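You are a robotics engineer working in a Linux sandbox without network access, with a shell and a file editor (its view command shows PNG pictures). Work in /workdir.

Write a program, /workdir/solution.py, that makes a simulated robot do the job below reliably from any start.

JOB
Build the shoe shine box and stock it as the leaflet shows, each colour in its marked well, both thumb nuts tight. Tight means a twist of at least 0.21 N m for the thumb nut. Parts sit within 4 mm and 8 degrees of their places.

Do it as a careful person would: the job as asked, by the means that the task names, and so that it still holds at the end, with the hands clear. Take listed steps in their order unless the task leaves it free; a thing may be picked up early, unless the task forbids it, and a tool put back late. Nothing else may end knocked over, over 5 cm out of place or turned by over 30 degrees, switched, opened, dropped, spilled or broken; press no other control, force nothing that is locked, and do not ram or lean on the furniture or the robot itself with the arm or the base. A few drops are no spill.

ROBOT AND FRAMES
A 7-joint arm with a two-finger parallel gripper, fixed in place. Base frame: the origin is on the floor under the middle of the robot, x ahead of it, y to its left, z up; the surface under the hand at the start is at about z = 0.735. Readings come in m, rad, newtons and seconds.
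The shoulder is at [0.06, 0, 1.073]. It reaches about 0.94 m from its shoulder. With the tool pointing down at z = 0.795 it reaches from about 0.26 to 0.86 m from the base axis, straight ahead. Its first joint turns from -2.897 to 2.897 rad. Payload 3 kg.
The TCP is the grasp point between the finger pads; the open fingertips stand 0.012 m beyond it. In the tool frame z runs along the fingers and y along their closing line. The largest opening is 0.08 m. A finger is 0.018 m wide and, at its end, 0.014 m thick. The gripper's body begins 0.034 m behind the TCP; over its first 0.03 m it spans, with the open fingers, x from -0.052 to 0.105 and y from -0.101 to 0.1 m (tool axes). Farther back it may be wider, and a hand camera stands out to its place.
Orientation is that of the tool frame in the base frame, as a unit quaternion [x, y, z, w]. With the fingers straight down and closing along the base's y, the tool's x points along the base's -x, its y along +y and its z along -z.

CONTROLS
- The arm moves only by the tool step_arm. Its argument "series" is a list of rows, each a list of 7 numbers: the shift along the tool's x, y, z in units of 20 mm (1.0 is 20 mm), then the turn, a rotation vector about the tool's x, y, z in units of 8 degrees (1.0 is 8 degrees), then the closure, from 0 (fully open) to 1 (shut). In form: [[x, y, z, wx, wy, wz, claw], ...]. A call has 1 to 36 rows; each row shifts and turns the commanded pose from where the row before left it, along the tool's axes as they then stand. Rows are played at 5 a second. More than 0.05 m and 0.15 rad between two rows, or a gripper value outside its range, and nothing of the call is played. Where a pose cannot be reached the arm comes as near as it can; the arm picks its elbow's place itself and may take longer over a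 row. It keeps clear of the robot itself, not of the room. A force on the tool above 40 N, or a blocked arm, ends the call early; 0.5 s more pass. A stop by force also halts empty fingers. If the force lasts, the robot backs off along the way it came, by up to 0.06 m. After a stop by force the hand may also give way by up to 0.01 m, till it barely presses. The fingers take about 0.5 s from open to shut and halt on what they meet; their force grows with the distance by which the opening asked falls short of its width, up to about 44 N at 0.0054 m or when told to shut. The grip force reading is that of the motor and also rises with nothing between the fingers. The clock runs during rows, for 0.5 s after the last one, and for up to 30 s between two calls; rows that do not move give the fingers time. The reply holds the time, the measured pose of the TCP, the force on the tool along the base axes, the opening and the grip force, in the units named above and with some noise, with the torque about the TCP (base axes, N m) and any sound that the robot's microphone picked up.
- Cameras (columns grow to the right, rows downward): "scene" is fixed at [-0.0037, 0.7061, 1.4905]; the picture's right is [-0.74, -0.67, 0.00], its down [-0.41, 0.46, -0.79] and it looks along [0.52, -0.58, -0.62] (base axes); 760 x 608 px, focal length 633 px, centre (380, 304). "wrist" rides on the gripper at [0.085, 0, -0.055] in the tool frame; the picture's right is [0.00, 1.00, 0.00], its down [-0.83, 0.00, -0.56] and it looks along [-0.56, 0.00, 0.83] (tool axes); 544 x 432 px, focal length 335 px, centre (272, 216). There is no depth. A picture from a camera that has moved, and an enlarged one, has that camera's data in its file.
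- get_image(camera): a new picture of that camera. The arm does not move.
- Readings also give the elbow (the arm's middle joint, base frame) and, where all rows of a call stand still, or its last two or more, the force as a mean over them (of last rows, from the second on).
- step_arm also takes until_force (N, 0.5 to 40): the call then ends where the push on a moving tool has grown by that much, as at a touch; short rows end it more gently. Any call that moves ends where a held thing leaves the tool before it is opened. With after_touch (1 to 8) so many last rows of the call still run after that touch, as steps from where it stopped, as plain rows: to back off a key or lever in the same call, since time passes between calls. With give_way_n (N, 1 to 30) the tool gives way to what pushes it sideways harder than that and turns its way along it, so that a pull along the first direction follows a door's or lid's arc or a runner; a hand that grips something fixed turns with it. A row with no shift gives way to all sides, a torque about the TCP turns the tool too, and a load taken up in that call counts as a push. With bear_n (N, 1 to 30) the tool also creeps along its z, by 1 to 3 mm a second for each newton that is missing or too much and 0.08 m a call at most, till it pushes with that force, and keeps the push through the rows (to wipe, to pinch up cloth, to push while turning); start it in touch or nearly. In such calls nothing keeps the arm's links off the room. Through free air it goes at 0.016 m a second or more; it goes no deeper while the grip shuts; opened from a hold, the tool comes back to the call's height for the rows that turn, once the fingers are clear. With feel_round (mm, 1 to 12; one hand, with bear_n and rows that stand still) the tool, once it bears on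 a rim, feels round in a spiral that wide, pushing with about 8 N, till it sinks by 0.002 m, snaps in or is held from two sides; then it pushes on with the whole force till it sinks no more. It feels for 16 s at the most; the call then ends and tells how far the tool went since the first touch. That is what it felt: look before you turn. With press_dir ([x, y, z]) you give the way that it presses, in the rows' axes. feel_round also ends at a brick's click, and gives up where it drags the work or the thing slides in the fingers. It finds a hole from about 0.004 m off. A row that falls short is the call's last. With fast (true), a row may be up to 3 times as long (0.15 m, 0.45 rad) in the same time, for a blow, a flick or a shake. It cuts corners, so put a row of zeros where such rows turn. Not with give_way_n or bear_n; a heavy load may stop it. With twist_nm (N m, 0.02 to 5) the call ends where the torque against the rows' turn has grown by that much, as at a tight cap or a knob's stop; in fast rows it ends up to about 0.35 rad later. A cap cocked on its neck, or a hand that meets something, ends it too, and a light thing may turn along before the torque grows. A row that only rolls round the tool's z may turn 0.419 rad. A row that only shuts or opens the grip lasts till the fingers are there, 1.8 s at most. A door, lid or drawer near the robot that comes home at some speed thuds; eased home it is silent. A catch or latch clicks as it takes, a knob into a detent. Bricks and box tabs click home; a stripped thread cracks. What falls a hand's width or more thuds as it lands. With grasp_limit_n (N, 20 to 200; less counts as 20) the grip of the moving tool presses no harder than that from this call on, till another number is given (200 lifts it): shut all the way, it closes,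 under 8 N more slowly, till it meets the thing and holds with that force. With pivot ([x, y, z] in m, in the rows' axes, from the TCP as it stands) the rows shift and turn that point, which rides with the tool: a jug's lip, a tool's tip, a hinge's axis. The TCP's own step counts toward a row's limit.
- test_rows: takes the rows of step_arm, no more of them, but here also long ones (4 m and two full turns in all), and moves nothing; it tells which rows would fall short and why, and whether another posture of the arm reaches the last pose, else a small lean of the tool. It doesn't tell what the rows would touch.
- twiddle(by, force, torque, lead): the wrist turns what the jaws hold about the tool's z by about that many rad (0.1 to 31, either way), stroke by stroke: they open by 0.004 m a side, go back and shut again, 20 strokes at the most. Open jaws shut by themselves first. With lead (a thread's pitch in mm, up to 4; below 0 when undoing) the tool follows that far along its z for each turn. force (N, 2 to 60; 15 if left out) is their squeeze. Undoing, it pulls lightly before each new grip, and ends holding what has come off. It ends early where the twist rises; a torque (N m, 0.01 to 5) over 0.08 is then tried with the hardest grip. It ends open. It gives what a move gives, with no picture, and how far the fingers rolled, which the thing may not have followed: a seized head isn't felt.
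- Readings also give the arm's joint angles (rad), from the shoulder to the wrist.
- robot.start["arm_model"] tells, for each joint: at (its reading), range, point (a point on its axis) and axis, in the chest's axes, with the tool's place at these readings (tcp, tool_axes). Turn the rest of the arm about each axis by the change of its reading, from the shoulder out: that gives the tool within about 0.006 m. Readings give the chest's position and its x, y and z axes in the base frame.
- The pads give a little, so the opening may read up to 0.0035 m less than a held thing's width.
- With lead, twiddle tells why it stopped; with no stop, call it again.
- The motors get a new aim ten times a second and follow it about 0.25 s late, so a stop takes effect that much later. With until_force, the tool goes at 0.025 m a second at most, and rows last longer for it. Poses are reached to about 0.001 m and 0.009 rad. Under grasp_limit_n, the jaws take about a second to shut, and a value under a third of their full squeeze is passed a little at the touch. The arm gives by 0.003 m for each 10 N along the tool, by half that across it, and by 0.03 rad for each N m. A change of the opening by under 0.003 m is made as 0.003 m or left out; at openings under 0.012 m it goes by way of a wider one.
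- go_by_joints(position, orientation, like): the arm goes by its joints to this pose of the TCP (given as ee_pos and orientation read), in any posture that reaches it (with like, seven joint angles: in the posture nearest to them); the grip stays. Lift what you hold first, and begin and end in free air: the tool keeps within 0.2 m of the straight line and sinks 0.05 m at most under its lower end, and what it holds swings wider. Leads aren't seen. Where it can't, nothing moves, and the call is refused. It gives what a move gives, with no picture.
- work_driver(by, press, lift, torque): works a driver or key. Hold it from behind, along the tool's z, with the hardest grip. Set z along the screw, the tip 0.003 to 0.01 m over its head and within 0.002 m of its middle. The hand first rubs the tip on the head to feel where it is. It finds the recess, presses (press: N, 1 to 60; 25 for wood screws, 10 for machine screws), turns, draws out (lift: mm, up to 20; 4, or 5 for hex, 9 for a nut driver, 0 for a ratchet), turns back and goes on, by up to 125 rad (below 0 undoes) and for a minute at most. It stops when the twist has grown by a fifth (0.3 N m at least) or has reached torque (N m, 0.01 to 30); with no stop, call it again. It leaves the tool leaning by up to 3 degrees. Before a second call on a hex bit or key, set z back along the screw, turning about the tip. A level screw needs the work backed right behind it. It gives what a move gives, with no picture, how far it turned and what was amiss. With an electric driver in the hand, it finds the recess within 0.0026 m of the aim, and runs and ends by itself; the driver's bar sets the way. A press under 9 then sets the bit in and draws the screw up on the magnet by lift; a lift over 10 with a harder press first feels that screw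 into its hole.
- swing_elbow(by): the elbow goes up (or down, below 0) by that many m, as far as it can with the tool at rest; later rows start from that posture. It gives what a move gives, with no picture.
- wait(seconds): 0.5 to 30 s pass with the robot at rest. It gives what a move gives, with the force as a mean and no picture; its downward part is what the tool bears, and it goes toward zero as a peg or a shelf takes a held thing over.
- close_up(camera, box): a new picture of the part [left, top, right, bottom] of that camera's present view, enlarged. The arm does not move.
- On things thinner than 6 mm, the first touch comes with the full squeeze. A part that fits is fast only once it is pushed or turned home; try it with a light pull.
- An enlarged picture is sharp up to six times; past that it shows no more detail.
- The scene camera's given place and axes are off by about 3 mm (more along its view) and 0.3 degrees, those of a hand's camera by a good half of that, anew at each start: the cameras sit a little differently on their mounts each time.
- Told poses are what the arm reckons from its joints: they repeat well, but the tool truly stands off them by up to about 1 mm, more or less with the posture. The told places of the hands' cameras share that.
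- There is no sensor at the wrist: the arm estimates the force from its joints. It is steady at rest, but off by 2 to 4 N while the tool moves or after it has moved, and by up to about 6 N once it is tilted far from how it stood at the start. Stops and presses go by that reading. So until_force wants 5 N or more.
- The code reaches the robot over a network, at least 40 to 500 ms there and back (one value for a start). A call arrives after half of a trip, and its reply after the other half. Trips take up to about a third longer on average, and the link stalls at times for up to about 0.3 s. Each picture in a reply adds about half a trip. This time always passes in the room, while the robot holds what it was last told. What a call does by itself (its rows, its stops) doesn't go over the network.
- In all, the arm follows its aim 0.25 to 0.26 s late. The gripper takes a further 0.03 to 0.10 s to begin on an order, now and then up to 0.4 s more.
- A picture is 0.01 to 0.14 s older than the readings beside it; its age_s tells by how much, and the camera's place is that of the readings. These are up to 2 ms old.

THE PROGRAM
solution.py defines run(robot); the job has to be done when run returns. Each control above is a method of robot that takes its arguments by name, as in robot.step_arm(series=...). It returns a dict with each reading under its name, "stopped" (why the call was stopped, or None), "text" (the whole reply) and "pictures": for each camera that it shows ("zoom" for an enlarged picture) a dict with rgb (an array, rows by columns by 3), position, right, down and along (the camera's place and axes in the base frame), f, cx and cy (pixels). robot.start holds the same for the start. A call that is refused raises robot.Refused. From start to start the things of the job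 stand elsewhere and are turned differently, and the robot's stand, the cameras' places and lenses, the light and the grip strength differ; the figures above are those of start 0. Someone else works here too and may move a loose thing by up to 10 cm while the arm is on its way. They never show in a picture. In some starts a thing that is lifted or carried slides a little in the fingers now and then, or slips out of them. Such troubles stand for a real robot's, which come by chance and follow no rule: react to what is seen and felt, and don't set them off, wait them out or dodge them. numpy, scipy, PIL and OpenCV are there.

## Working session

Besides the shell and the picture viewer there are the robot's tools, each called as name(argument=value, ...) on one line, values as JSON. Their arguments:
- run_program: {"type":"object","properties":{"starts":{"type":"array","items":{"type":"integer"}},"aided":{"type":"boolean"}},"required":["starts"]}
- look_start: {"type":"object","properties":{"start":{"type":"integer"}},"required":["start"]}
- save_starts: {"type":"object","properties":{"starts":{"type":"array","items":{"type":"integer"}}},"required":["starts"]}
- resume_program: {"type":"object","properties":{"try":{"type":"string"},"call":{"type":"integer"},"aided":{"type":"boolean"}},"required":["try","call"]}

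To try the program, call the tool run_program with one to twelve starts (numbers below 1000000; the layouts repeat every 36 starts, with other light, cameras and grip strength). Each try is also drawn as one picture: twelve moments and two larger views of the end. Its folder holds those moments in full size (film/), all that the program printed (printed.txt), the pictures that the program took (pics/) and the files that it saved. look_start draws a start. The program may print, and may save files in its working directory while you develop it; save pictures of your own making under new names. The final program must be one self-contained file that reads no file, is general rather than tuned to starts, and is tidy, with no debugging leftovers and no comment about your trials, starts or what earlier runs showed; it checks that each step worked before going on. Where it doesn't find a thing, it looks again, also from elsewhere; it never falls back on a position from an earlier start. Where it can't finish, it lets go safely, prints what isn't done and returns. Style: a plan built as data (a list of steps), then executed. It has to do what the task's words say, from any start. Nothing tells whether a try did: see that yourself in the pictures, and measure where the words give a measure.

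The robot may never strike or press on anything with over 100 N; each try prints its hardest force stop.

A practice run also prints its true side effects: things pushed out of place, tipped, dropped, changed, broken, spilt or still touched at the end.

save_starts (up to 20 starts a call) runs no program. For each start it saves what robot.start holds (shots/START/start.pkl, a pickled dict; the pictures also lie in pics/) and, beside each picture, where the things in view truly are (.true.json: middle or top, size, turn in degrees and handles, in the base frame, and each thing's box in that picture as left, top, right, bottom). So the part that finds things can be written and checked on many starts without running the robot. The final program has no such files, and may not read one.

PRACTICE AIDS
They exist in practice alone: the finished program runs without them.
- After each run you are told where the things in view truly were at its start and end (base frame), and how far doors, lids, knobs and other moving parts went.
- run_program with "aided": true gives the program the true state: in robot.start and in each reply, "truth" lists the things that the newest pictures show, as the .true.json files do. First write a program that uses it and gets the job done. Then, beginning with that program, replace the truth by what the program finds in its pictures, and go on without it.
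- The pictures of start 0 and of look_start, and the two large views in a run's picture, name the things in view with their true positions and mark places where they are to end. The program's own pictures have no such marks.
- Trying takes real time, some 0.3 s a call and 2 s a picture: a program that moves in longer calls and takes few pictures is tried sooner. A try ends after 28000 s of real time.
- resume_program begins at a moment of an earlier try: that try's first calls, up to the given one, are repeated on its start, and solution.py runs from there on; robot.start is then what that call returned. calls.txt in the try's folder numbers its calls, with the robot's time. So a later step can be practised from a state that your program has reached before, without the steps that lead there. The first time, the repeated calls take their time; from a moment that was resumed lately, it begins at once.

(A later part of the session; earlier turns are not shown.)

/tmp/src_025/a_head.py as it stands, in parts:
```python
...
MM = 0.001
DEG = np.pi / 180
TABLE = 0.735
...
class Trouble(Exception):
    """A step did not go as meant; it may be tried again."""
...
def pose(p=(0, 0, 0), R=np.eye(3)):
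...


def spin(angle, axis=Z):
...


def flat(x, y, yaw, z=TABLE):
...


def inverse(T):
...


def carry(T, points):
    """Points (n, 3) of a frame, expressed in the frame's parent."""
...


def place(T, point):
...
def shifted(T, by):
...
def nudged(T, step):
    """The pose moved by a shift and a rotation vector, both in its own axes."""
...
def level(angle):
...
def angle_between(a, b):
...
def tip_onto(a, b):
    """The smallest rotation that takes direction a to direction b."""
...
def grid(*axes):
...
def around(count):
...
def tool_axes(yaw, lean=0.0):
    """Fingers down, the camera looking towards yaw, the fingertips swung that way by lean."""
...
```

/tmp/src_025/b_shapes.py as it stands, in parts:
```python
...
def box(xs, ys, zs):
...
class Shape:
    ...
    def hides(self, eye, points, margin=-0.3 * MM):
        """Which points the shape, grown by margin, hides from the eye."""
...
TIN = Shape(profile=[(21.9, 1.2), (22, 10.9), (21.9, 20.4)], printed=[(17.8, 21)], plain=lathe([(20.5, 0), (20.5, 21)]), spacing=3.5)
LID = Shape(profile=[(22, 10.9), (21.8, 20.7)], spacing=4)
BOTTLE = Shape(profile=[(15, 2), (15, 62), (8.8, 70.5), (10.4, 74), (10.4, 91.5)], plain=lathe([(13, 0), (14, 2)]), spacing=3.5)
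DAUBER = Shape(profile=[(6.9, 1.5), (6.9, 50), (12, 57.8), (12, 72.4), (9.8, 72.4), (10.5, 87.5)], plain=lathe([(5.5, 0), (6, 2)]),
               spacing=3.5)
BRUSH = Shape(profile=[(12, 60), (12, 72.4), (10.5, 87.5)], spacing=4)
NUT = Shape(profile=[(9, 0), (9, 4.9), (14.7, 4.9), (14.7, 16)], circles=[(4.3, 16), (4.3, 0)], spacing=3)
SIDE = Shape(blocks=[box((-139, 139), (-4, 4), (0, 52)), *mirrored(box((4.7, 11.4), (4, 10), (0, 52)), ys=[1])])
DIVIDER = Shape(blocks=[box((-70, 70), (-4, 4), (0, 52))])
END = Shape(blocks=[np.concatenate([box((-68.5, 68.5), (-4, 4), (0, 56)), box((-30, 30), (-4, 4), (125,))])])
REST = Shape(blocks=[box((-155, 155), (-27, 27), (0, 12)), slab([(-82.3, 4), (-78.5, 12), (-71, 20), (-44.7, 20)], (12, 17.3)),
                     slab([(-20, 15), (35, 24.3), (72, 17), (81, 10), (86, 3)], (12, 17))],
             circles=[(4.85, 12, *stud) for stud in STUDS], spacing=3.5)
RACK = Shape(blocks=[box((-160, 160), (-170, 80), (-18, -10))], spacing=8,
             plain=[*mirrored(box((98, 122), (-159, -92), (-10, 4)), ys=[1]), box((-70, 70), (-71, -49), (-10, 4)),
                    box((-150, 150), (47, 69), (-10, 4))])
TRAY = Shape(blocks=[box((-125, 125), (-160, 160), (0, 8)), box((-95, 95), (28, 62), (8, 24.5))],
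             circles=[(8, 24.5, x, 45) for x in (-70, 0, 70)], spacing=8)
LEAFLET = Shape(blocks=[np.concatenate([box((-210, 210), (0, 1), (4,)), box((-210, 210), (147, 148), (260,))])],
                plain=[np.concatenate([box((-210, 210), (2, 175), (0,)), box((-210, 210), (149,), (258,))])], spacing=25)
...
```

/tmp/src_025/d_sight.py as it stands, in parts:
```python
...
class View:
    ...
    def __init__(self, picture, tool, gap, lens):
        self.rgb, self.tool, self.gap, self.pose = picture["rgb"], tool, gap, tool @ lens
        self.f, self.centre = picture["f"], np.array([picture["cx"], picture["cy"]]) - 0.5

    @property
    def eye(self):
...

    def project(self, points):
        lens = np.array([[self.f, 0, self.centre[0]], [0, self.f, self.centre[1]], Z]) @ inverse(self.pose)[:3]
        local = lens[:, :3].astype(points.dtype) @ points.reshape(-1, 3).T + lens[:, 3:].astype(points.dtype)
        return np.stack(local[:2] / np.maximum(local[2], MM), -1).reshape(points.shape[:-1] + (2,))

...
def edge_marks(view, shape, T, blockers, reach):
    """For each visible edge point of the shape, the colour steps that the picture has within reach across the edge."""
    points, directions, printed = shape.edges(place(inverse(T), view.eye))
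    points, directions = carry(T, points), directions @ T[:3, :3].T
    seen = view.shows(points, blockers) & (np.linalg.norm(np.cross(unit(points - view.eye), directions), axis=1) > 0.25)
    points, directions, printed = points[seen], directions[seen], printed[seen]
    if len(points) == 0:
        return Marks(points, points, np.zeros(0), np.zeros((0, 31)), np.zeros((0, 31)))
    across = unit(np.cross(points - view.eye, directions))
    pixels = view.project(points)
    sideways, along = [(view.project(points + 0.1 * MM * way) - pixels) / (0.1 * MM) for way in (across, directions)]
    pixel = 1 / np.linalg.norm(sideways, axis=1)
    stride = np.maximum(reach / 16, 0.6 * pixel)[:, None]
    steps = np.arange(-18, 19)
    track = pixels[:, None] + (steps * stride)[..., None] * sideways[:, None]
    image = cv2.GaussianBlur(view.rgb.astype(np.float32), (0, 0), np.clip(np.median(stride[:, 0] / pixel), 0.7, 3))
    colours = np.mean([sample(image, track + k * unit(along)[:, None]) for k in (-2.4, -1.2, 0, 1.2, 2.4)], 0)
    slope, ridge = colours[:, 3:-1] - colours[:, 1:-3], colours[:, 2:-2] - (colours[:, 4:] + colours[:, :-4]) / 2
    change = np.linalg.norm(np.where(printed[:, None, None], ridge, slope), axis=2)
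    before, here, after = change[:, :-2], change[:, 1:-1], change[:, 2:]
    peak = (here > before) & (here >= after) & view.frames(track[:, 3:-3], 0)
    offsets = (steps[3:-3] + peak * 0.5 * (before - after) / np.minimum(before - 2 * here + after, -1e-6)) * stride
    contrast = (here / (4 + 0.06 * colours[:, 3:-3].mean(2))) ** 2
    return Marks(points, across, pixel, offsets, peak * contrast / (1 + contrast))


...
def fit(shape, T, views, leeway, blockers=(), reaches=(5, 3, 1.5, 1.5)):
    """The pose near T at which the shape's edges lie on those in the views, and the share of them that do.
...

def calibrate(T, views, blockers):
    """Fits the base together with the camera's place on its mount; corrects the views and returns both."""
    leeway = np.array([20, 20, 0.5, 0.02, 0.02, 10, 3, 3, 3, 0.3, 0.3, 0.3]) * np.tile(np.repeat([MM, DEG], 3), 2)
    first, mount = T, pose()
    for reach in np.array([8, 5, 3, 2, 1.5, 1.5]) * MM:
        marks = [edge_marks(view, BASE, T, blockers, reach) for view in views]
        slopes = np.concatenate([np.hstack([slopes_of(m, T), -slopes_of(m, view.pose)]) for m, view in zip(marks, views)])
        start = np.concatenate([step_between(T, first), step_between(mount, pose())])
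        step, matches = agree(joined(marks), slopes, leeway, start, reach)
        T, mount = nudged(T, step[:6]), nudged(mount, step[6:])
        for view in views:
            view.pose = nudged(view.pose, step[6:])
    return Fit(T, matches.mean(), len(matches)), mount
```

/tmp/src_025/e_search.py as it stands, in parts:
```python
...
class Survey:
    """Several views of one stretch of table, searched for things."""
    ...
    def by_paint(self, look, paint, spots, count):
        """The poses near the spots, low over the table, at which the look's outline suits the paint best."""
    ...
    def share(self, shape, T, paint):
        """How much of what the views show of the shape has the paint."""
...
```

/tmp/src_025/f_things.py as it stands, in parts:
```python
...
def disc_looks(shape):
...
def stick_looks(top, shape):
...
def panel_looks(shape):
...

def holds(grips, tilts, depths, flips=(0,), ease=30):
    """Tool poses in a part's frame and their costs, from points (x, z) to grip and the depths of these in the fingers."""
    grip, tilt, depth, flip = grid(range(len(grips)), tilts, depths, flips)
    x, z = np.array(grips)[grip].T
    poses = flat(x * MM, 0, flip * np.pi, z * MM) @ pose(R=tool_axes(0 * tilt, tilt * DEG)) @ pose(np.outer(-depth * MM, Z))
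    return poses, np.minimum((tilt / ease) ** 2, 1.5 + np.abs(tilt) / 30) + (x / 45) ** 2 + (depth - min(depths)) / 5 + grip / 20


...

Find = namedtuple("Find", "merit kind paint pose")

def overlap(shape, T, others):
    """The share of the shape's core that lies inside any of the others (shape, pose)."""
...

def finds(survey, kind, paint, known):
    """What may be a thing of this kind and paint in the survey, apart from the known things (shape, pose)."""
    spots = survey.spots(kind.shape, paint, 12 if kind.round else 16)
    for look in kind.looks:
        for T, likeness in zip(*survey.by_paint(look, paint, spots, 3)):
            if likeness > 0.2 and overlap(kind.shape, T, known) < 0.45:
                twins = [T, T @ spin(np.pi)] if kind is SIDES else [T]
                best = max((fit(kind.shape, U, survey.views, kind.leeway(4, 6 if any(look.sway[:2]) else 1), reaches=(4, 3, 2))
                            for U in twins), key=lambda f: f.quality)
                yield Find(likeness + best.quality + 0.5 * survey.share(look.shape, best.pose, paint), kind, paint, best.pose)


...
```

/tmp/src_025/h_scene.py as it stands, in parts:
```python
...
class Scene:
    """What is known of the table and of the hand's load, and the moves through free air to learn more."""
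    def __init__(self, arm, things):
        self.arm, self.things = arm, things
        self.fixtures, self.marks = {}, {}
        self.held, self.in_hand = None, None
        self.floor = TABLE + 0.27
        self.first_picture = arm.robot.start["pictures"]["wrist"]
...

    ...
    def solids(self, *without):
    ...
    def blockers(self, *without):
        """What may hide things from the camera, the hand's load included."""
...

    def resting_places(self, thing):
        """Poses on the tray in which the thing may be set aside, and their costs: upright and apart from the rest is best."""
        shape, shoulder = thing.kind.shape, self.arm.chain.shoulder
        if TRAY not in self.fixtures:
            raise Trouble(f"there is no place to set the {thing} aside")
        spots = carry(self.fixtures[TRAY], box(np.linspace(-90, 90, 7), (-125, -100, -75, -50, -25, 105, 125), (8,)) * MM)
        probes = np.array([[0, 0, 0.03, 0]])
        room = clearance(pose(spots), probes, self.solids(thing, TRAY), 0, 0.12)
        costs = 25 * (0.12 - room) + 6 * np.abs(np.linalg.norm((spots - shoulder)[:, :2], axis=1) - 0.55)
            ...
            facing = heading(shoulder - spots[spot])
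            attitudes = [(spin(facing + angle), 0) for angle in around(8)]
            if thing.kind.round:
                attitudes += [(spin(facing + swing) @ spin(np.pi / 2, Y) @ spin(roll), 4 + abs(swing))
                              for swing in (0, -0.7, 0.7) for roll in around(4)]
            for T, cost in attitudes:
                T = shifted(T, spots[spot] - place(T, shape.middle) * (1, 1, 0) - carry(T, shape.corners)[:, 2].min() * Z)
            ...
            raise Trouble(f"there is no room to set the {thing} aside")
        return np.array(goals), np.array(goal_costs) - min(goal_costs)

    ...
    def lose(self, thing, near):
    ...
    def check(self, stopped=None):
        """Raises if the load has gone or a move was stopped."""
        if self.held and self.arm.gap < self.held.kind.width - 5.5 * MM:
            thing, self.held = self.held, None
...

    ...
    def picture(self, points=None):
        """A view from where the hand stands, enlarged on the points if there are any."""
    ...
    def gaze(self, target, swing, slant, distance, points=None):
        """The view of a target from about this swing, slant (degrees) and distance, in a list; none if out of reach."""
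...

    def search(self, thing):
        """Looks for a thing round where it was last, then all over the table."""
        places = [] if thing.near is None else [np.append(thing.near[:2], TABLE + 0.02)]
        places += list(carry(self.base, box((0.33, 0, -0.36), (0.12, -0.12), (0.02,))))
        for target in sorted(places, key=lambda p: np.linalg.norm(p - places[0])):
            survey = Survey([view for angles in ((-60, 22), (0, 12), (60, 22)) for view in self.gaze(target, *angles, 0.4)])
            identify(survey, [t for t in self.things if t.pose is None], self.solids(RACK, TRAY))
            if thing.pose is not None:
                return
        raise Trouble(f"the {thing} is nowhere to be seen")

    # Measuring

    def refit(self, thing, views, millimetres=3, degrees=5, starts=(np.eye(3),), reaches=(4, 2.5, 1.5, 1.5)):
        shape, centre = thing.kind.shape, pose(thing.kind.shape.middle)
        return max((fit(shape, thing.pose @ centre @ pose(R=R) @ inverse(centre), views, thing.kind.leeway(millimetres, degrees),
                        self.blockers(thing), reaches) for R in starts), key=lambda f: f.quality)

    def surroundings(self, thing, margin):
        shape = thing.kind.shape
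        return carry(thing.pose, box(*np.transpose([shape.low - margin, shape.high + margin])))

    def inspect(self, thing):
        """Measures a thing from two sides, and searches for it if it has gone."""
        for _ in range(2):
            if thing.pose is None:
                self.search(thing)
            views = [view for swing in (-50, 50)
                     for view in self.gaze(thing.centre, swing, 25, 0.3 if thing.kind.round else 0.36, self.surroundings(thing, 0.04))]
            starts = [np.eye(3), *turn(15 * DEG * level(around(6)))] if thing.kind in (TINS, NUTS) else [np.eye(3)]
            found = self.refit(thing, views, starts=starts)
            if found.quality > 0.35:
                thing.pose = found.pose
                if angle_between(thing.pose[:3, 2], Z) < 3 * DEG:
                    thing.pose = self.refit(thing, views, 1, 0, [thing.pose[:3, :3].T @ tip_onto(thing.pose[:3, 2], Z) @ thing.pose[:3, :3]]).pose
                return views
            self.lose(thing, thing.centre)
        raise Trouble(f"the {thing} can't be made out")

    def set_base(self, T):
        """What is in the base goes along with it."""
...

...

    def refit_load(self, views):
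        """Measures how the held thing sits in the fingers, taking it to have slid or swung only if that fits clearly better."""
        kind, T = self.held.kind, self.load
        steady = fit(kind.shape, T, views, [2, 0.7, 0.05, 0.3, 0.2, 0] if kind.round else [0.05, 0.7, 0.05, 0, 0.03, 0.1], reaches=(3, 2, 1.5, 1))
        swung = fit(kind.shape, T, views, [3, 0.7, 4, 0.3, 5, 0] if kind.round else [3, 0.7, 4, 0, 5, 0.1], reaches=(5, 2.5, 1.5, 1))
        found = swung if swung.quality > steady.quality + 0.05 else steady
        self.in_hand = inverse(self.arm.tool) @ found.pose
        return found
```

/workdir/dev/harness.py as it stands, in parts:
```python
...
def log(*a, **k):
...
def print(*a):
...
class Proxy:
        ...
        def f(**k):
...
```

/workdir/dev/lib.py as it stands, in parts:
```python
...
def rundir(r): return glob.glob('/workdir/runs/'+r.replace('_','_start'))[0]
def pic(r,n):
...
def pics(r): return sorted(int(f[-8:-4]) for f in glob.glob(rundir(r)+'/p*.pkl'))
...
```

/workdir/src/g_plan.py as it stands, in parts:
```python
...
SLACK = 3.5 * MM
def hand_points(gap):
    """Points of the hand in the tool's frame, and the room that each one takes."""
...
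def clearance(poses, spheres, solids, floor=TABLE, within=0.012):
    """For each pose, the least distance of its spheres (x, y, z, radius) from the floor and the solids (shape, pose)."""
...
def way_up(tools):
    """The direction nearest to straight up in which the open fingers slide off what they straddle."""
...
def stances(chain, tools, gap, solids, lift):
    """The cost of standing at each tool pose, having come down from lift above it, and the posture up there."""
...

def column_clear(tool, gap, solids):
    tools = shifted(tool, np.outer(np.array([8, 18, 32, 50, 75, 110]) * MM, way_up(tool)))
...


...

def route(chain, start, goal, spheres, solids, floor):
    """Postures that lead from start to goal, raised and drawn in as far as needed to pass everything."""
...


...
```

```bash
cd /workdir && python - <<'E'
def sub(path, old, new, count=1):
    s=open(path).read()
    assert s.count(old)>=1, (path, old)
    assert count!=1 or s.count(old)==1, (path, old, s.count(old))
    open(path,'w').write(s.replace(old,new))
import inspect
open('/tmp/sub.py','w').write('''def sub(path, old, new, count=1):
    path='/workdir/'+path
    s=open(path).read()
    assert s.count(old)>=1, (path, old)
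    assert count!=1 or s.count(old)==1, (path, old, s.count(old))
    open(path,'w').write(s.replace(old,new))
def cut(path, start, end, new):
    path='/workdir/'+path
    s=open(path).read()
    assert s.count(start)==1, (path, start, s.count(start))
    i=s.index(start); j=s.index(end,i+1) if end else len(s)
    open(path,'w').write(s[:i]+new+s[j:])
''')
E
cat > /tmp/ed1.py <<'E'
import sys; sys.path.insert(0,'/tmp')
from sub import *
# ---- sight
sub('src/d_sight.py','''np.array([picture["cx"], picture["cy"]]) - 0.5
''','''np.array([picture["cx"], picture["cy"]]) - 0.5
        self.blurs = {}
''')
sub('src/d_sight.py','''    def project(self, points):''','''    def blurred(self, sigma):
        sigma = 0.7 * 1.2 ** np.round(np.log(np.clip(sigma / 0.7, 1, 4)) / np.log(1.2))
        if sigma not in self.blurs:
            self.blurs = {**dict(list(self.blurs.items())[-1:]), sigma: cv2.GaussianBlur(self.rgb.astype(np.float32), (0, 0), sigma)}
        return self.blurs[sigma]

    def project(self, points):''')
sub('src/d_sight.py','''cv2.GaussianBlur(view.rgb.astype(np.float32), (0, 0), np.clip(np.median(stride[:, 0] / pixel), 0.7, 3))''','''view.blurred(np.median(stride[:, 0] / pixel))''')
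sub('src/d_sight.py','''def calibrate(''','''def best_fit(shape, starts, views, leeway, blockers=()):
    """The best of the fits from many starting poses."""
    rough = sorted((fit(shape, T, views, leeway, reaches=(5, 3)) for T in starts), key=lambda f: -f.quality)
    return max((fit(shape, f.pose, views, leeway, blockers, (3, 2, 1.5, 1)) for f in rough[:4]), key=lambda f: f.quality)


def calibrate(''')

# ---- things
cut('src/f_things.py','def holds(','Find = namedtuple','''Grips = namedtuple("Grips", "width holds costs")
Hold = namedtuple("Hold", "width tool")


def grips(width, spots, tilts, depths, flips=(0,), cost=0):
    """Tool poses in a part's frame, and their costs, from spots (x, z) of one width and the depths of these in the fingers."""
    spot, tilt, depth, flip = grid(range(len(spots)), tilts, depths, flips)
    x, z = np.array(spots)[spot].T
    poses = flat(x * MM, 0, flip * np.pi, z * MM) @ pose(R=tool_axes(0 * tilt, tilt * DEG)) @ pose(np.outer(-depth * MM, Z))
    costs = np.minimum((tilt / 30) ** 2, 1.5 + np.abs(tilt) / 30) + (x / 45) ** 2 + (depth - min(depths)) / 2.5 + spot / 20
    return Grips(width * MM, poses, cost + costs)


@dataclass(eq=False)
class Kind:
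    """A kind of part. A fit of it counts from the quality sure on.

    Its seat takes it from entry above its place on; it may be let go as much as a drop too high.
    """
    name: str
    shape: Shape
    looks: list
    sure: float
    grips: list
    entry: float
    drops: tuple = (0,)
    spins: int = 1

    @property
    def round(self):
        return len(self.shape.profile) > 0

    def leeway(self, millimetres, degrees):
        return [millimetres] * 3 + [degrees, degrees, 0 if self.round else degrees]


ALL_TILTS = np.array([0, *np.outer([10, 20, 30, 40, 50, 60, 75, 90, 110, 130, 150, 180], (1, -1)).ravel()])
SOME_TILTS = ALL_TILTS[:7]

TINS = Kind("tin", TIN, disc_looks(LID), 0.55, [grips(44, [(0, 14), (0, 10.5)], ALL_TILTS, (5, 8, 10))], 7.7 * MM, (0, 3 * MM), 24)
BOTTLES = Kind("bottle", BOTTLE, stick_looks(BOTTLE, BOTTLE), 0.42,
               [grips(21, [(0, 83)], ALL_TILTS, (3, 7)), grips(30, [(0, 50), (0, 35), (0, 18)], ALL_TILTS[7:], (0, 5), cost=0.5)],
               16 * MM, (0,), 24)
DAUBERS = Kind("dauber", DAUBER, stick_looks(BRUSH, DAUBER), 0.36,
               [grips(24, [(0, 65)], ALL_TILTS, (3, 6, 8)), grips(14, [(0, 40), (0, 25), (0, 12)], ALL_TILTS[9:], (3, 7), cost=2)],
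               16 * MM, (0,), 24)
NUTS = Kind("thumb nut", NUT, disc_looks(NUT), 0.52, [grips(29, [(0, 10.5)], ALL_TILTS, (5, 7, 9))], 8 * MM, (0,), 24)
SIDES = Kind("side panel", SIDE, panel_looks(SIDE), 0.5,
             [grips(8, [(x, z) for z in (36, 43) for x in (24, -24, 34, -34, 46, -46)], SOME_TILTS, (3, 6), (0, 1))],
             54 * MM, (0, 4 * MM))
DIVIDERS = Kind("divider", DIVIDER, panel_looks(DIVIDER), 0.5,
                [grips(8, [(x, z) for z in (40, 46) for x in (0, 21, -21)], SOME_TILTS, (3, 7))],
                52 * MM, (0, 4 * MM, 8 * MM, 12 * MM), 2)
ENDS = Kind("end panel", END, panel_looks(END), 0.5,
            [grips(8, [(x, z) for z in (110, 117) for x in (0, 18, -18, 24, -24)], SOME_TILTS, (3, 6))], 54 * MM, (0, 4 * MM), 2)
RESTS = Kind("foot rest", REST, [], 0.48, [grips(54, [(x, 6) for x in (0, 20, -20)], SOME_TILTS, (6,), (0, 1))], 28 * MM)


@dataclass(eq=False)
class Thing:
    """One part. Once lost it has no pose and is sought near where it was; once in its seat it has the step that put it there."""
    kind: Kind
    paint: str
    pose: np.ndarray = None
    near: np.ndarray = None
    step: object = None
    home: np.ndarray = None
    moves: int = 0
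    misses: list = field(default_factory=list)

    @property
    def solid(self):
        return self.kind.shape, self.pose

    @property
    def centre(self):
        return place(self.pose, self.kind.shape.middle)

    def __str__(self):
        return f"{self.paint} {self.kind.name}"


''')
sub('src/f_things.py','Hold = namedtuple("Hold", "width tool")\n','')
cut('src/f_things.py','def finds(',None,'''def finds(survey, thing, known):
    """What may be this thing in the survey, apart from the known things (shape, pose); places where it was missed count less."""
    kind, paint = thing.kind, thing.paint
    spots = survey.spots(kind.shape, paint, 40)
    for shape, T in known:
        if shape is LEAFLET:
            spots = spots[~np.all([shape.hides(place(inverse(T), v.eye), carry(inverse(T), spots), 3 * MM) for v in survey.views], 0)]
    for look in kind.looks if len(spots) else ():
        for T, likeness in zip(*survey.by_paint(look, paint, spots[:12 if kind.round else 16], 3)):
            if likeness > 0.2 and overlap(kind.shape, T, known) < 0.45:
                twins = [T, T @ spin(np.pi)] if kind is SIDES else [T]
                best = max((fit(kind.shape, U, survey.views, kind.leeway(4, 6 if any(look.sway[:2]) else 1), reaches=(4, 3, 2))
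                            for U in twins), key=lambda f: f.quality)
                missed = sum(np.linalg.norm(miss - place(best.pose, kind.shape.middle)) < 0.03 for miss in thing.misses)
                merit = likeness + best.quality + 0.5 * survey.share(look.shape, best.pose, paint) - 0.2 * min(missed, 2)
                yield Find(merit, kind, paint, best.pose)


def identify(survey, wanted, known):
    """Gives poses to those of the wanted things that the survey shows, the most evident first."""
    taken = []
    found = [find for thing in {(t.kind, t.paint): t for t in wanted}.values() for find in finds(survey, thing, known)]
    for merit, kind, paint, T in sorted(found, key=lambda f: -f.merit):
        thing = next((t for t in wanted if t.pose is None and (t.kind, t.paint) == (kind, paint)), None)
        if thing and merit > 0.9 and overlap(kind.shape, T, known) < 0.45 and overlap(kind.shape, T, taken) < 0.05:
            thing.pose = T
            taken.append((kind.shape, T))
''')

# ---- plan
cut('src/g_plan.py','def column_clear(','def route(','''def column(tool):
    """The tool poses on the way down to this one."""
    return shifted(tool, np.outer(np.array([0, 8, 18, 32, 50, 75, 110]) * MM, way_up(tool)))


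def column_clear(tool, gap, solids):
    return clearance(column(tool), hand_points(gap), solids).min() > 0.5 * MM


def placements(chain, width, hold, goals, solids, drops):
    """The cost of each hold (first axis) for putting the part at each goal, with the tool poses and drops for it."""
    tools = goals @ hold[:, None]
    costs, chosen = np.full(tools.shape[:2], np.inf), np.zeros(tools.shape[:2])
    for drop in drops:
        todo = costs > 2
        cost = stances(chain, shifted(tools[todo], drop * Z), width + 2 * SLACK, solids, 0.17)[0] + drop / (5 * MM)
        chosen[todo] = np.where(cost < costs[todo], drop, chosen[todo])
        costs[todo] = np.minimum(cost, costs[todo])
    return costs, shifted(tools, chosen[..., None] * Z), chosen


def best_placement(costs, tools, width, solids):
    for index in np.argsort(costs)[:12]:
        if np.isfinite(costs[index]) and column_clear(tools[index], width + 2 * SLACK, solids):
            return index
    return None


Goals = namedtuple("Goals", "poses costs drops")
Move = namedtuple("Move", "cost tool gap hold width")


def best_move(chain, thing, width, holds, hold_costs, goals, solids, bound):
    """The cheapest move below the bound, by one of these holds, that takes the thing to one of the goals; or None."""
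    tools = thing.pose @ spin(around(thing.kind.spins)) @ holds[:, None]
    picks, gaps = tools.reshape(-1, 4, 4), width + 2 * np.array([7 * MM, SLACK])
    options = np.array([np.where(picks[:, 2, 0] > -0.45, stances(chain, picks, gap, solids, 0.19)[0] + extra, np.inf)
                        for gap, extra in zip(gaps, (0, 1.5))]).reshape(2, len(holds), -1)
    live = np.flatnonzero(options.min((0, 2)) + hold_costs < bound)
    if len(live) == 0:
        return None
    costs, ends, _ = placements(chain, width, holds[live], goals.poses, solids, goals.drops)
    costs += goals.costs
    totals = options[:, live] + (costs.min(1) + hold_costs[live])[:, None]
    for index in np.argsort(totals, axis=None)[:40]:
        narrow, row, turned = np.unravel_index(index, totals.shape)
        move = Move(totals.flat[index], tools[live[row], turned], gaps[narrow], holds[live[row]], width)
        if move.cost >= bound:
            break
        if column_clear(move.tool, move.gap, solids) and best_placement(costs[row], ends[row], width, solids) is not None:
            return move
    return None


def plan_pick(chain, thing, goals, solids):
    """The best way to take the thing so that it can be put at one of the goals, or None. Cheap holds are weighed first."""
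    best, limits = None, (-1, 1.3, 2.5, 4, 5.5, 20)
    for low, high in zip(limits, limits[1:]):
        for width, holds, costs in thing.kind.grips:
            usable = (costs > low) & (costs <= high) & ((goals.poses @ holds[:, None])[..., 2, 2].min(1) < -0.3)
            usable[usable] = clearance(holds[usable], hand_points(width + 2 * SLACK), [(thing.kind.shape, pose())], -1) > 1.5 * MM
            if usable.any():
                best = best_move(chain, thing, width, holds[usable], costs[usable], goals, solids, best.cost if best else 99) or best
        if best and best.cost < high + 1.2:
            break
    return best


''')
E
python /tmp/ed1.py && python - <<'E'
import sys; sys.path.insert(0,'/tmp')
from sub import *
P='src/h_scene.py'
sub(P,'self.held, self.in_hand = None, None','self.held, self.in_hand, self.width = None, None, 0')
sub(P,'self.held.kind.width - 5.5 * MM','self.width - 5.5 * MM')
cut(P,'    def resting_places(','        spots = carry(self.fixtures[TRAY]','''    def resting_places(self, thing):
        """Where the thing may be set aside: a flat part where it stood, a round one on the tray, upright and apart if it can be."""
        shape, shoulder = thing.kind.shape, self.arm.chain.shoulder
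        if not thing.kind.round and thing.home is not None:
            return Goals(thing.home[None], 0, (0,))
        if not thing.kind.round or TRAY not in self.fixtures:
            raise Trouble(f"there is no place to set the {thing} aside")
''')
sub(P,'''            attitudes = [(spin(facing + angle), 0) for angle in around(8)]
            if thing.kind.round:
                attitudes += [(spin(facing + swing) @ spin(np.pi / 2, Y) @ spin(roll), 4 + abs(swing))
                              for swing in (0, -0.7, 0.7) for roll in around(4)]
''','''            attitudes = [(spin(facing + angle), 0) for angle in around(8)]
            attitudes += [(spin(facing + swing) @ spin(np.pi / 2, Y) @ spin(roll), 4 + abs(swing))
                          for swing in (0, -0.7, 0.7) for roll in around(4)]
''')
sub(P,'return np.array(goals), np.array(goal_costs) - min(goal_costs)','return Goals(np.array(goals), np.array(goal_costs) - min(goal_costs), (0,))')
cut(P,'    def search(','    def set_base(','''    def search(self, thing):
        """Looks round where the thing was last, then all over the table, and yields whenever it has a pose to try."""
        if thing.pose is not None:
            yield
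        places = [] if thing.near is None else [np.append(thing.near[:2], TABLE + 0.02)]
        places += list(carry(self.base, box((0.3, 0.5, 0, -0.36), (0.12, -0.12), (0.02,))))
        for target in sorted(places, key=lambda p: np.linalg.norm(p - places[0])):
            views = [view for angles in ((-60, 22), (0, 12), (60, 22)) for view in self.gaze(target, *angles, 0.4)]
            for survey in [Survey(views)] * 2 if views else ():
                identify(survey, [t for t in self.things if t.pose is None], self.solids(RACK, TRAY))
                if thing.pose is None:
                    break
                yield

    # Measuring

    def refit(self, thing, views, millimetres=3, degrees=5):
        return fit(thing.kind.shape, thing.pose, views, thing.kind.leeway(millimetres, degrees), self.blockers(thing), (4, 2.5, 1.5, 1.5))

    def locate(self, thing, views):
        """The best fit near the thing's pose; unless the nearest one is plainly good, those round it are tried too."""
        kind, found = thing.kind, self.refit(thing, views)
        if found.quality > kind.sure + 0.17:
            return found
        ways = level(around(6))
        steps = np.hstack([9 * MM * ways, 0 * ways])
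        if kind in (TINS, NUTS):
            steps = np.concatenate([steps, np.hstack([0 * ways, 15 * DEG * ways]), [[0, 0, 7 * MM, 0, 0, 0], [0, 0, -7 * MM, 0, 0, 0]]])
        centre = pose(kind.shape.middle)
        other = best_fit(kind.shape, nudged(thing.pose @ centre, steps) @ inverse(centre), views, kind.leeway(4, 6), self.blockers(thing))
        other = fit(kind.shape, other.pose, views, kind.leeway(1, 1), self.blockers(thing), (1.5,))
        return other if other.quality > found.quality + 0.03 else found

    def surroundings(self, thing, margin):
        shape = thing.kind.shape
        return carry(thing.pose, box(*np.transpose([shape.low - margin, shape.high + margin])))

    def inspect(self, thing):
        """Measures a thing from two sides, and searches for it if it has gone."""
        for _ in self.search(thing):
            views = [view for swing in (-50, 50)
                     for view in self.gaze(thing.centre, swing, 25, 0.3 if thing.kind.round else 0.36, self.surroundings(thing, 0.04))]
            found = self.locate(thing, views) if views else None
            if found and found.quality > thing.kind.sure:
                thing.pose = found.pose
                if angle_between(thing.pose[:3, 2], Z) < 3 * DEG:
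                    thing.pose = pose(thing.pose[:3, 3], tip_onto(thing.pose[:3, 2], Z) @ thing.pose[:3, :3])
                    thing.pose = self.refit(thing, views, 1, 0).pose
                return views
            thing.misses.append(thing.centre)
            self.lose(thing, thing.centre if thing.near is None else thing.near)
        raise Trouble(f"the {thing} is nowhere to be seen")

''')
cut(P,'    def refit_load(',None,'''    def refit_load(self, views):
        """Measures how the held thing sits in the fingers, taking it to have slid or swung only if that fits clearly better."""
        kind, tool = self.held.kind, self.arm.tool
        steady = [2, 0.7, 0.05, 0.3, 0.2, 0] if kind.round else [0.05, 0.7, 0.05, 0, 0.03, 0.1]
        loose = [3, 0.7, 4, 0.3, 5, 0] if kind.round else [3, 0.7, 4, 0, 5, 0.1]
        found = fit(kind.shape, self.load, views, steady, reaches=(3, 2, 1.5, 1))
        if found.quality < kind.sure + 0.2:
            sink, swing = grid(np.array([0, 4, 8, 13]) * MM, np.array([0, 8, -8, 18, -18, 30, -30]) * DEG)
            starts = shifted(tool @ spin(swing, Y), np.outer(-sink, way_up(tool))) @ self.in_hand
        else:
            starts = [self.load]
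        slid = best_fit(kind.shape, starts, views, loose)
        if slid.quality > found.quality + 0.05:
            found = slid
        self.in_hand = inverse(tool) @ found.pose
        return found
''')
E
cat > dev/tload.py <<'E'
import sys; sys.path.insert(0,'/workdir/dev')
from lib import *
import re,collections
rng=np.random.default_rng(1)
class A: pass
res=collections.defaultdict(list)
for r in sys.argv[1:]:
    ns=[int(m[1]) for m in re.finditer(r'#(\d+) load',open(rundir(r)+'/log.txt').read())]
    for n0,n,n2 in zip(ns,ns[1:],ns[2:]):
        if n-n0>6 or n2-n>3: continue
        v=pic(r,n); v.blurs={}; w=pic(r,n2)
        if w.held.kind is not v.held.kind: continue
        good=w.in_hand
        sc=Scene.__new__(Scene); sc.arm=A(); sc.arm.tool=v.tool; sc.held=v.held; K=v.held.kind
        row=[]
        for trial in range(3):
            s,a=(0,0) if trial==0 else (rng.uniform(2,9)*MM, rng.uniform(-12,12)*DEG)
            sc.in_hand=inverse(v.tool)@shifted(v.tool@spin(a,Y),s*way_up(v.tool))@good
            t0=time.process_time(); f=sc.refit_load([v]); dt=time.process_time()-t0
            ends=np.outer((-1,1),K.shape.high[0]*X)
            e=np.abs(carry(inverse(good)@sc.in_hand,ends)-ends).max(0)/MM
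            res[K.name,trial>0].append((*e,f.quality,dt))
            if e[0]>2 or e[1]>1 or e[2]>3: print(r,n,K.name,'slide %.1f %.0f'%(s/MM,a/DEG),e.round(1),'q%.2f'%f.quality)
for k in sorted(res): a=np.array(res[k]); print(k,len(a),'med',np.median(a,0).round(2),'p90',np.percentile(a,90,axis=0).round(2))
E
python dev/tload.py 025_0 025_3 025_5 025_9 025_17 025_18
```

```text
Traceback (most recent call last):
  File "/workdir/dev/tload.py", line 11, in <module>
    v=pic(r,n); v.blurs={}; w=pic(r,n2)
  File "/workdir/dev/lib.py", line 52, in pic
    v.rgb=cv2.imread(glob.glob(f'{d}/pics/{n:03d}_*.png')[0])[...,::-1].copy()
                     ~~~~~~~~~~~~~~~~~~~~~~~~~~~~~~~~~~~~^^^
IndexError: list index out of range
```

```bash
cd /workdir && for r in runs/025_start*; do echo $r $(ls $r/pics | wc -l) $(ls $r/p*.pkl | wc -l) $(ls $r/pics | tail -1); done; ls runs/025_start0/pics | grep png | tr '\n' ' '
```

```text
runs/025_start0 366 163 734_wrist.png
runs/025_start12 510 248 984_zoom.png
runs/025_start14 600 293 999_zoom.png
runs/025_start16 242 110 468_wrist.png
runs/025_start17 442 201 893_wrist.png
runs/025_start18 228 101 451_wrist.png
runs/025_start3 196 87 374_wrist.png
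runs/025_start4 244 116 436_zoom.png
runs/025_start5 214 95 409_wrist.png
runs/025_start6 1072 530 997_zoom.png
runs/025_start8 298 133 616_zoom.png
runs/025_start9 192 85 365_wrist.png
000_scene.png 000_wrist.png 004_wrist.png 008_wrist.png 013_wrist.png 017_wrist.png 020_wrist.png 024_wrist.png 028_wrist.png 031_wrist.png 035_wrist.png 039_wrist.png 042_wrist.png 046_wrist.png 050_wrist.png 053_wrist.png 057_wrist.png 058_scene.png 061_zoom.png 065_zoom.png 070_zoom.png 073_zoom.png 080_wrist.png 084_wrist.png 086_wrist.png 095_wrist.png 096_scene.png 099_zoom.png 103_zoom.png 107_zoom.png 110_zoom.png 117_wrist.png 120_wrist.png 123_wrist.png 132_wrist.png 133_scene.png 138_zoom.png 142_zoom.png 146_zoom.png 149_zoom.png 155_wrist.png 161_wrist.png 163_wrist.png 172_wrist.png 173_scene.png 176_zoom.png 179_zoom.png 183_zoom.png 186_zoom.png 192_wrist.png 196_wrist.png 198_wrist.png 208_wrist.png 209_scene.png 212_zoom.png 215_zoom.png 219_zoom.png 222_zoom.png 228_wrist.png 231_wrist.png 234_wrist.png 243_wrist.png 244_scene.png 247_zoom.png 250_zoom.png 254_zoom.png 256_zoom.png 263_wrist.png 266_wrist.png 268_wrist.png 278_wrist.png 281_zoom.png 284_zoom.png 285_scene.png 288_zoom.png 291_zoom.png 295_zoom.png 297_zoom.png 304_wrist.png 307_wrist.png 309_wrist.png 319_wrist.png 320_scene.png 323_zoom.png 326_zoom.png 330_zoom.png 332_zoom.png 339_wrist.png 342_wrist.png 344_wrist.png 353_wrist.png 354_scene.png 357_wrist.png 360_zoom.png 364_zoom.png 366_wrist.png 373_wrist.png 378_wrist.png 380_wrist.png 402_wrist.png 403_scene.png 406_wrist.png 409_zoom.png 413_zoom.png 415_wrist.png 421_wrist.png 425_wrist.png 427_wrist.png 439_wrist.png 440_scene.png 443_zoom.png 446_zoom.png 450_zoom.png 452_wrist.png 458_wrist.png 461_wrist.png 464_wrist.png 481_wrist.png 484_zoom.png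 488_zoom.png 489_scene.png 492_zoom.png 495_zoom.png 499_zoom.png 501_wrist.png 507_wrist.png 510_wrist.png 512_wrist.png 522_wrist.png 523_scene.png 526_zoom.png 529_zoom.png 533_zoom.png 535_wrist.png 541_wrist.png 544_wrist.png 546_wrist.png 558_wrist.png 559_scene.png 562_wrist.png 565_zoom.png 569_zoom.png 571_wrist.png 577_wrist.png 580_wrist.png 582_wrist.png 585_wrist.png 599_wrist.png 600_scene.png 603_zoom.png 606_zoom.png 610_zoom.png 612_zoom.png 618_wrist.png 621_wrist.png 623_wrist.png 630_wrist.png 631_scene.png 636_wrist.png 641_wrist.png 646_wrist.png 651_wrist.png 655_wrist.png 660_wrist.png 662_scene.png 665_zoom.png 668_zoom.png 672_zoom.png 674_zoom.png 680_wrist.png 683_wrist.png 685_wrist.png 692_wrist.png 693_scene.png 698_wrist.png 702_wrist.png 707_wrist.png 711_wrist.png 716_wrist.png 720_wrist.png 725_wrist.png 729_wrist.png 734_wrist.png 
```

```bash
cd /workdir && python - <<'E'
import sys; sys.path.insert(0,'/tmp')
from sub import *
sub('dev/lib.py',"""    v.rgb=cv2.imread(glob.glob(f'{d}/pics/{n:03d}_*.png')[0])[...,::-1].copy()""",
"""    fs=sorted((f for f in glob.glob(f'{d}/pics/*.png') if 'scene' not in f and '/000_' not in f),key=lambda f:int(os.path.basename(f).split('_')[0]))
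    ps=pics(r); v.rgb=cv2.imread(fs[len(fs)-len(ps)+ps.index(n)])[...,::-1].copy(); v.blurs={}""")
E
ls runs/025_start0/p*.pkl | head -20 | tr '\n' ' '; python dev/tload.py 025_0 025_3 025_5 025_9 025_17 025_18
```

```text
runs/025_start0/p0004.pkl runs/025_start0/p0007.pkl runs/025_start0/p0011.pkl runs/025_start0/p0014.pkl runs/025_start0/p0017.pkl runs/025_start0/p0020.pkl runs/025_start0/p0023.pkl runs/025_start0/p0026.pkl runs/025_start0/p0029.pkl runs/025_start0/p0032.pkl runs/025_start0/p0035.pkl runs/025_start0/p0038.pkl runs/025_start0/p0041.pkl runs/025_start0/p0044.pkl runs/025_start0/p0047.pkl runs/025_start0/p0051.pkl runs/025_start0/p0054.pkl runs/025_start0/p0058.pkl runs/025_start0/p0060.pkl runs/025_start0/p0066.pkl 025_0 342 side panel slide 6.4 7 [3.1 0.1 7.9] q0.75
025_0 342 side panel slide 6.3 10 [3.3 0.1 8.2] q0.76
025_0 423 divider slide 6.5 8 [2.4 0.  0.9] q0.87
025_0 423 divider slide 6.2 -6 [2.8 0.  0.7] q0.86
025_3 239 dauber slide 4.6 -4 [2.9 0.7 4.4] q0.61
025_3 239 dauber slide 6.8 -8 [3.  0.  1.3] q0.58
025_3 274 dauber slide 3.8 -2 [1.5 0.1 4.5] q0.42
025_5 345 side panel slide 8.8 7 [2.1 0.2 2.7] q0.85
025_5 345 side panel slide 7.5 6 [2.2 0.2 2.6] q0.85
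025_9 235 dauber slide 3.3 -3 [1.3 0.1 3.7] q0.64
025_17 344 side panel slide 5.9 -3 [0.1 0.  4. ] q0.81
025_17 344 side panel slide 7.5 3 [0.3 0.1 4.6] q0.81
025_17 422 divider slide 2.5 11 [2.6 0.1 0.8] q0.83
025_17 461 end panel slide 5.8 7 [2.  0.1 2. ] q0.80
025_17 461 end panel slide 5.7 3 [2.1 0.1 2. ] q0.80
025_17 497 end panel slide 6.7 2 [2.  0.1 2.3] q0.77
025_18 233 dauber slide 3.5 -2 [2.1 0.2 3.8] q0.59
025_18 340 side panel slide 2.9 -3 [ 2.3  0.  10.7] q0.79
('bottle', False) 12 med [0.02 0.01 0.01 0.58 0.33] p90 [0.05 0.03 0.03 0.63 0.35]
('bottle', True) 24 med [0.14 0.02 0.47 0.59 0.31] p90 [0.32 0.05 0.87 0.64 0.34]
('dauber', False) 18 med [0.03 0.01 0.01 0.59 0.04] p90 [0.11 0.05 0.03 0.64 0.32]
('dauber', True) 36 med [0.79 0.03 1.74 0.61 0.3 ] p90 [1.48 0.09 3.31 0.67 0.34]
('divider', False) 2 med [0.   0.01 0.   0.84 0.03] p90 [0.   0.01 0.   0.84 0.03]
('divider', True) 4 med [2.49 0.02 0.86 0.85 0.22] p90 [2.7  0.04 0.94 0.86 0.25]
('end panel', False) 4 med [0.01 0.04 0.02 0.79 0.03] p90 [0.01 0.06 0.02 0.8  0.03]
('end panel', True) 8 med [1.3  0.08 1.8  0.81 0.21] p90 [2.05 0.13 2.29 0.82 0.24]
('foot rest', False) 4 med [0.01 0.03 0.01 0.68 0.2 ] p90 [0.02 0.06 0.02 0.72 0.37]
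('foot rest', True) 8 med [0.31 0.07 0.59 0.69 0.31] p90 [0.53 0.09 1.07 0.73 0.36]
('side panel', False) 7 med [0.   0.05 0.01 0.79 0.03] p90 [0.   0.11 0.01 0.82 0.03]
('side panel', True) 14 med [0.22 0.07 2.63 0.8  0.24] p90 [2.89 0.16 8.08 0.84 0.26]
('thumb nut', False) 4 med [0.   0.   0.01 0.82 0.02] p90 [0.01 0.01 0.01 0.84 0.03]
('thumb nut', True) 8 med [0.22 0.01 0.18 0.83 0.17] p90 [0.53 0.02 0.42 0.84 0.21]
('tin', False) 18 med [0.01 0.01 0.03 0.8  0.04] p90 [0.02 0.03 0.06 0.84 0.04]
('tin', True) 36 med [0.41 0.03 0.44 0.81 0.26] p90 [0.62 0.11 0.77 0.85 0.27]
```

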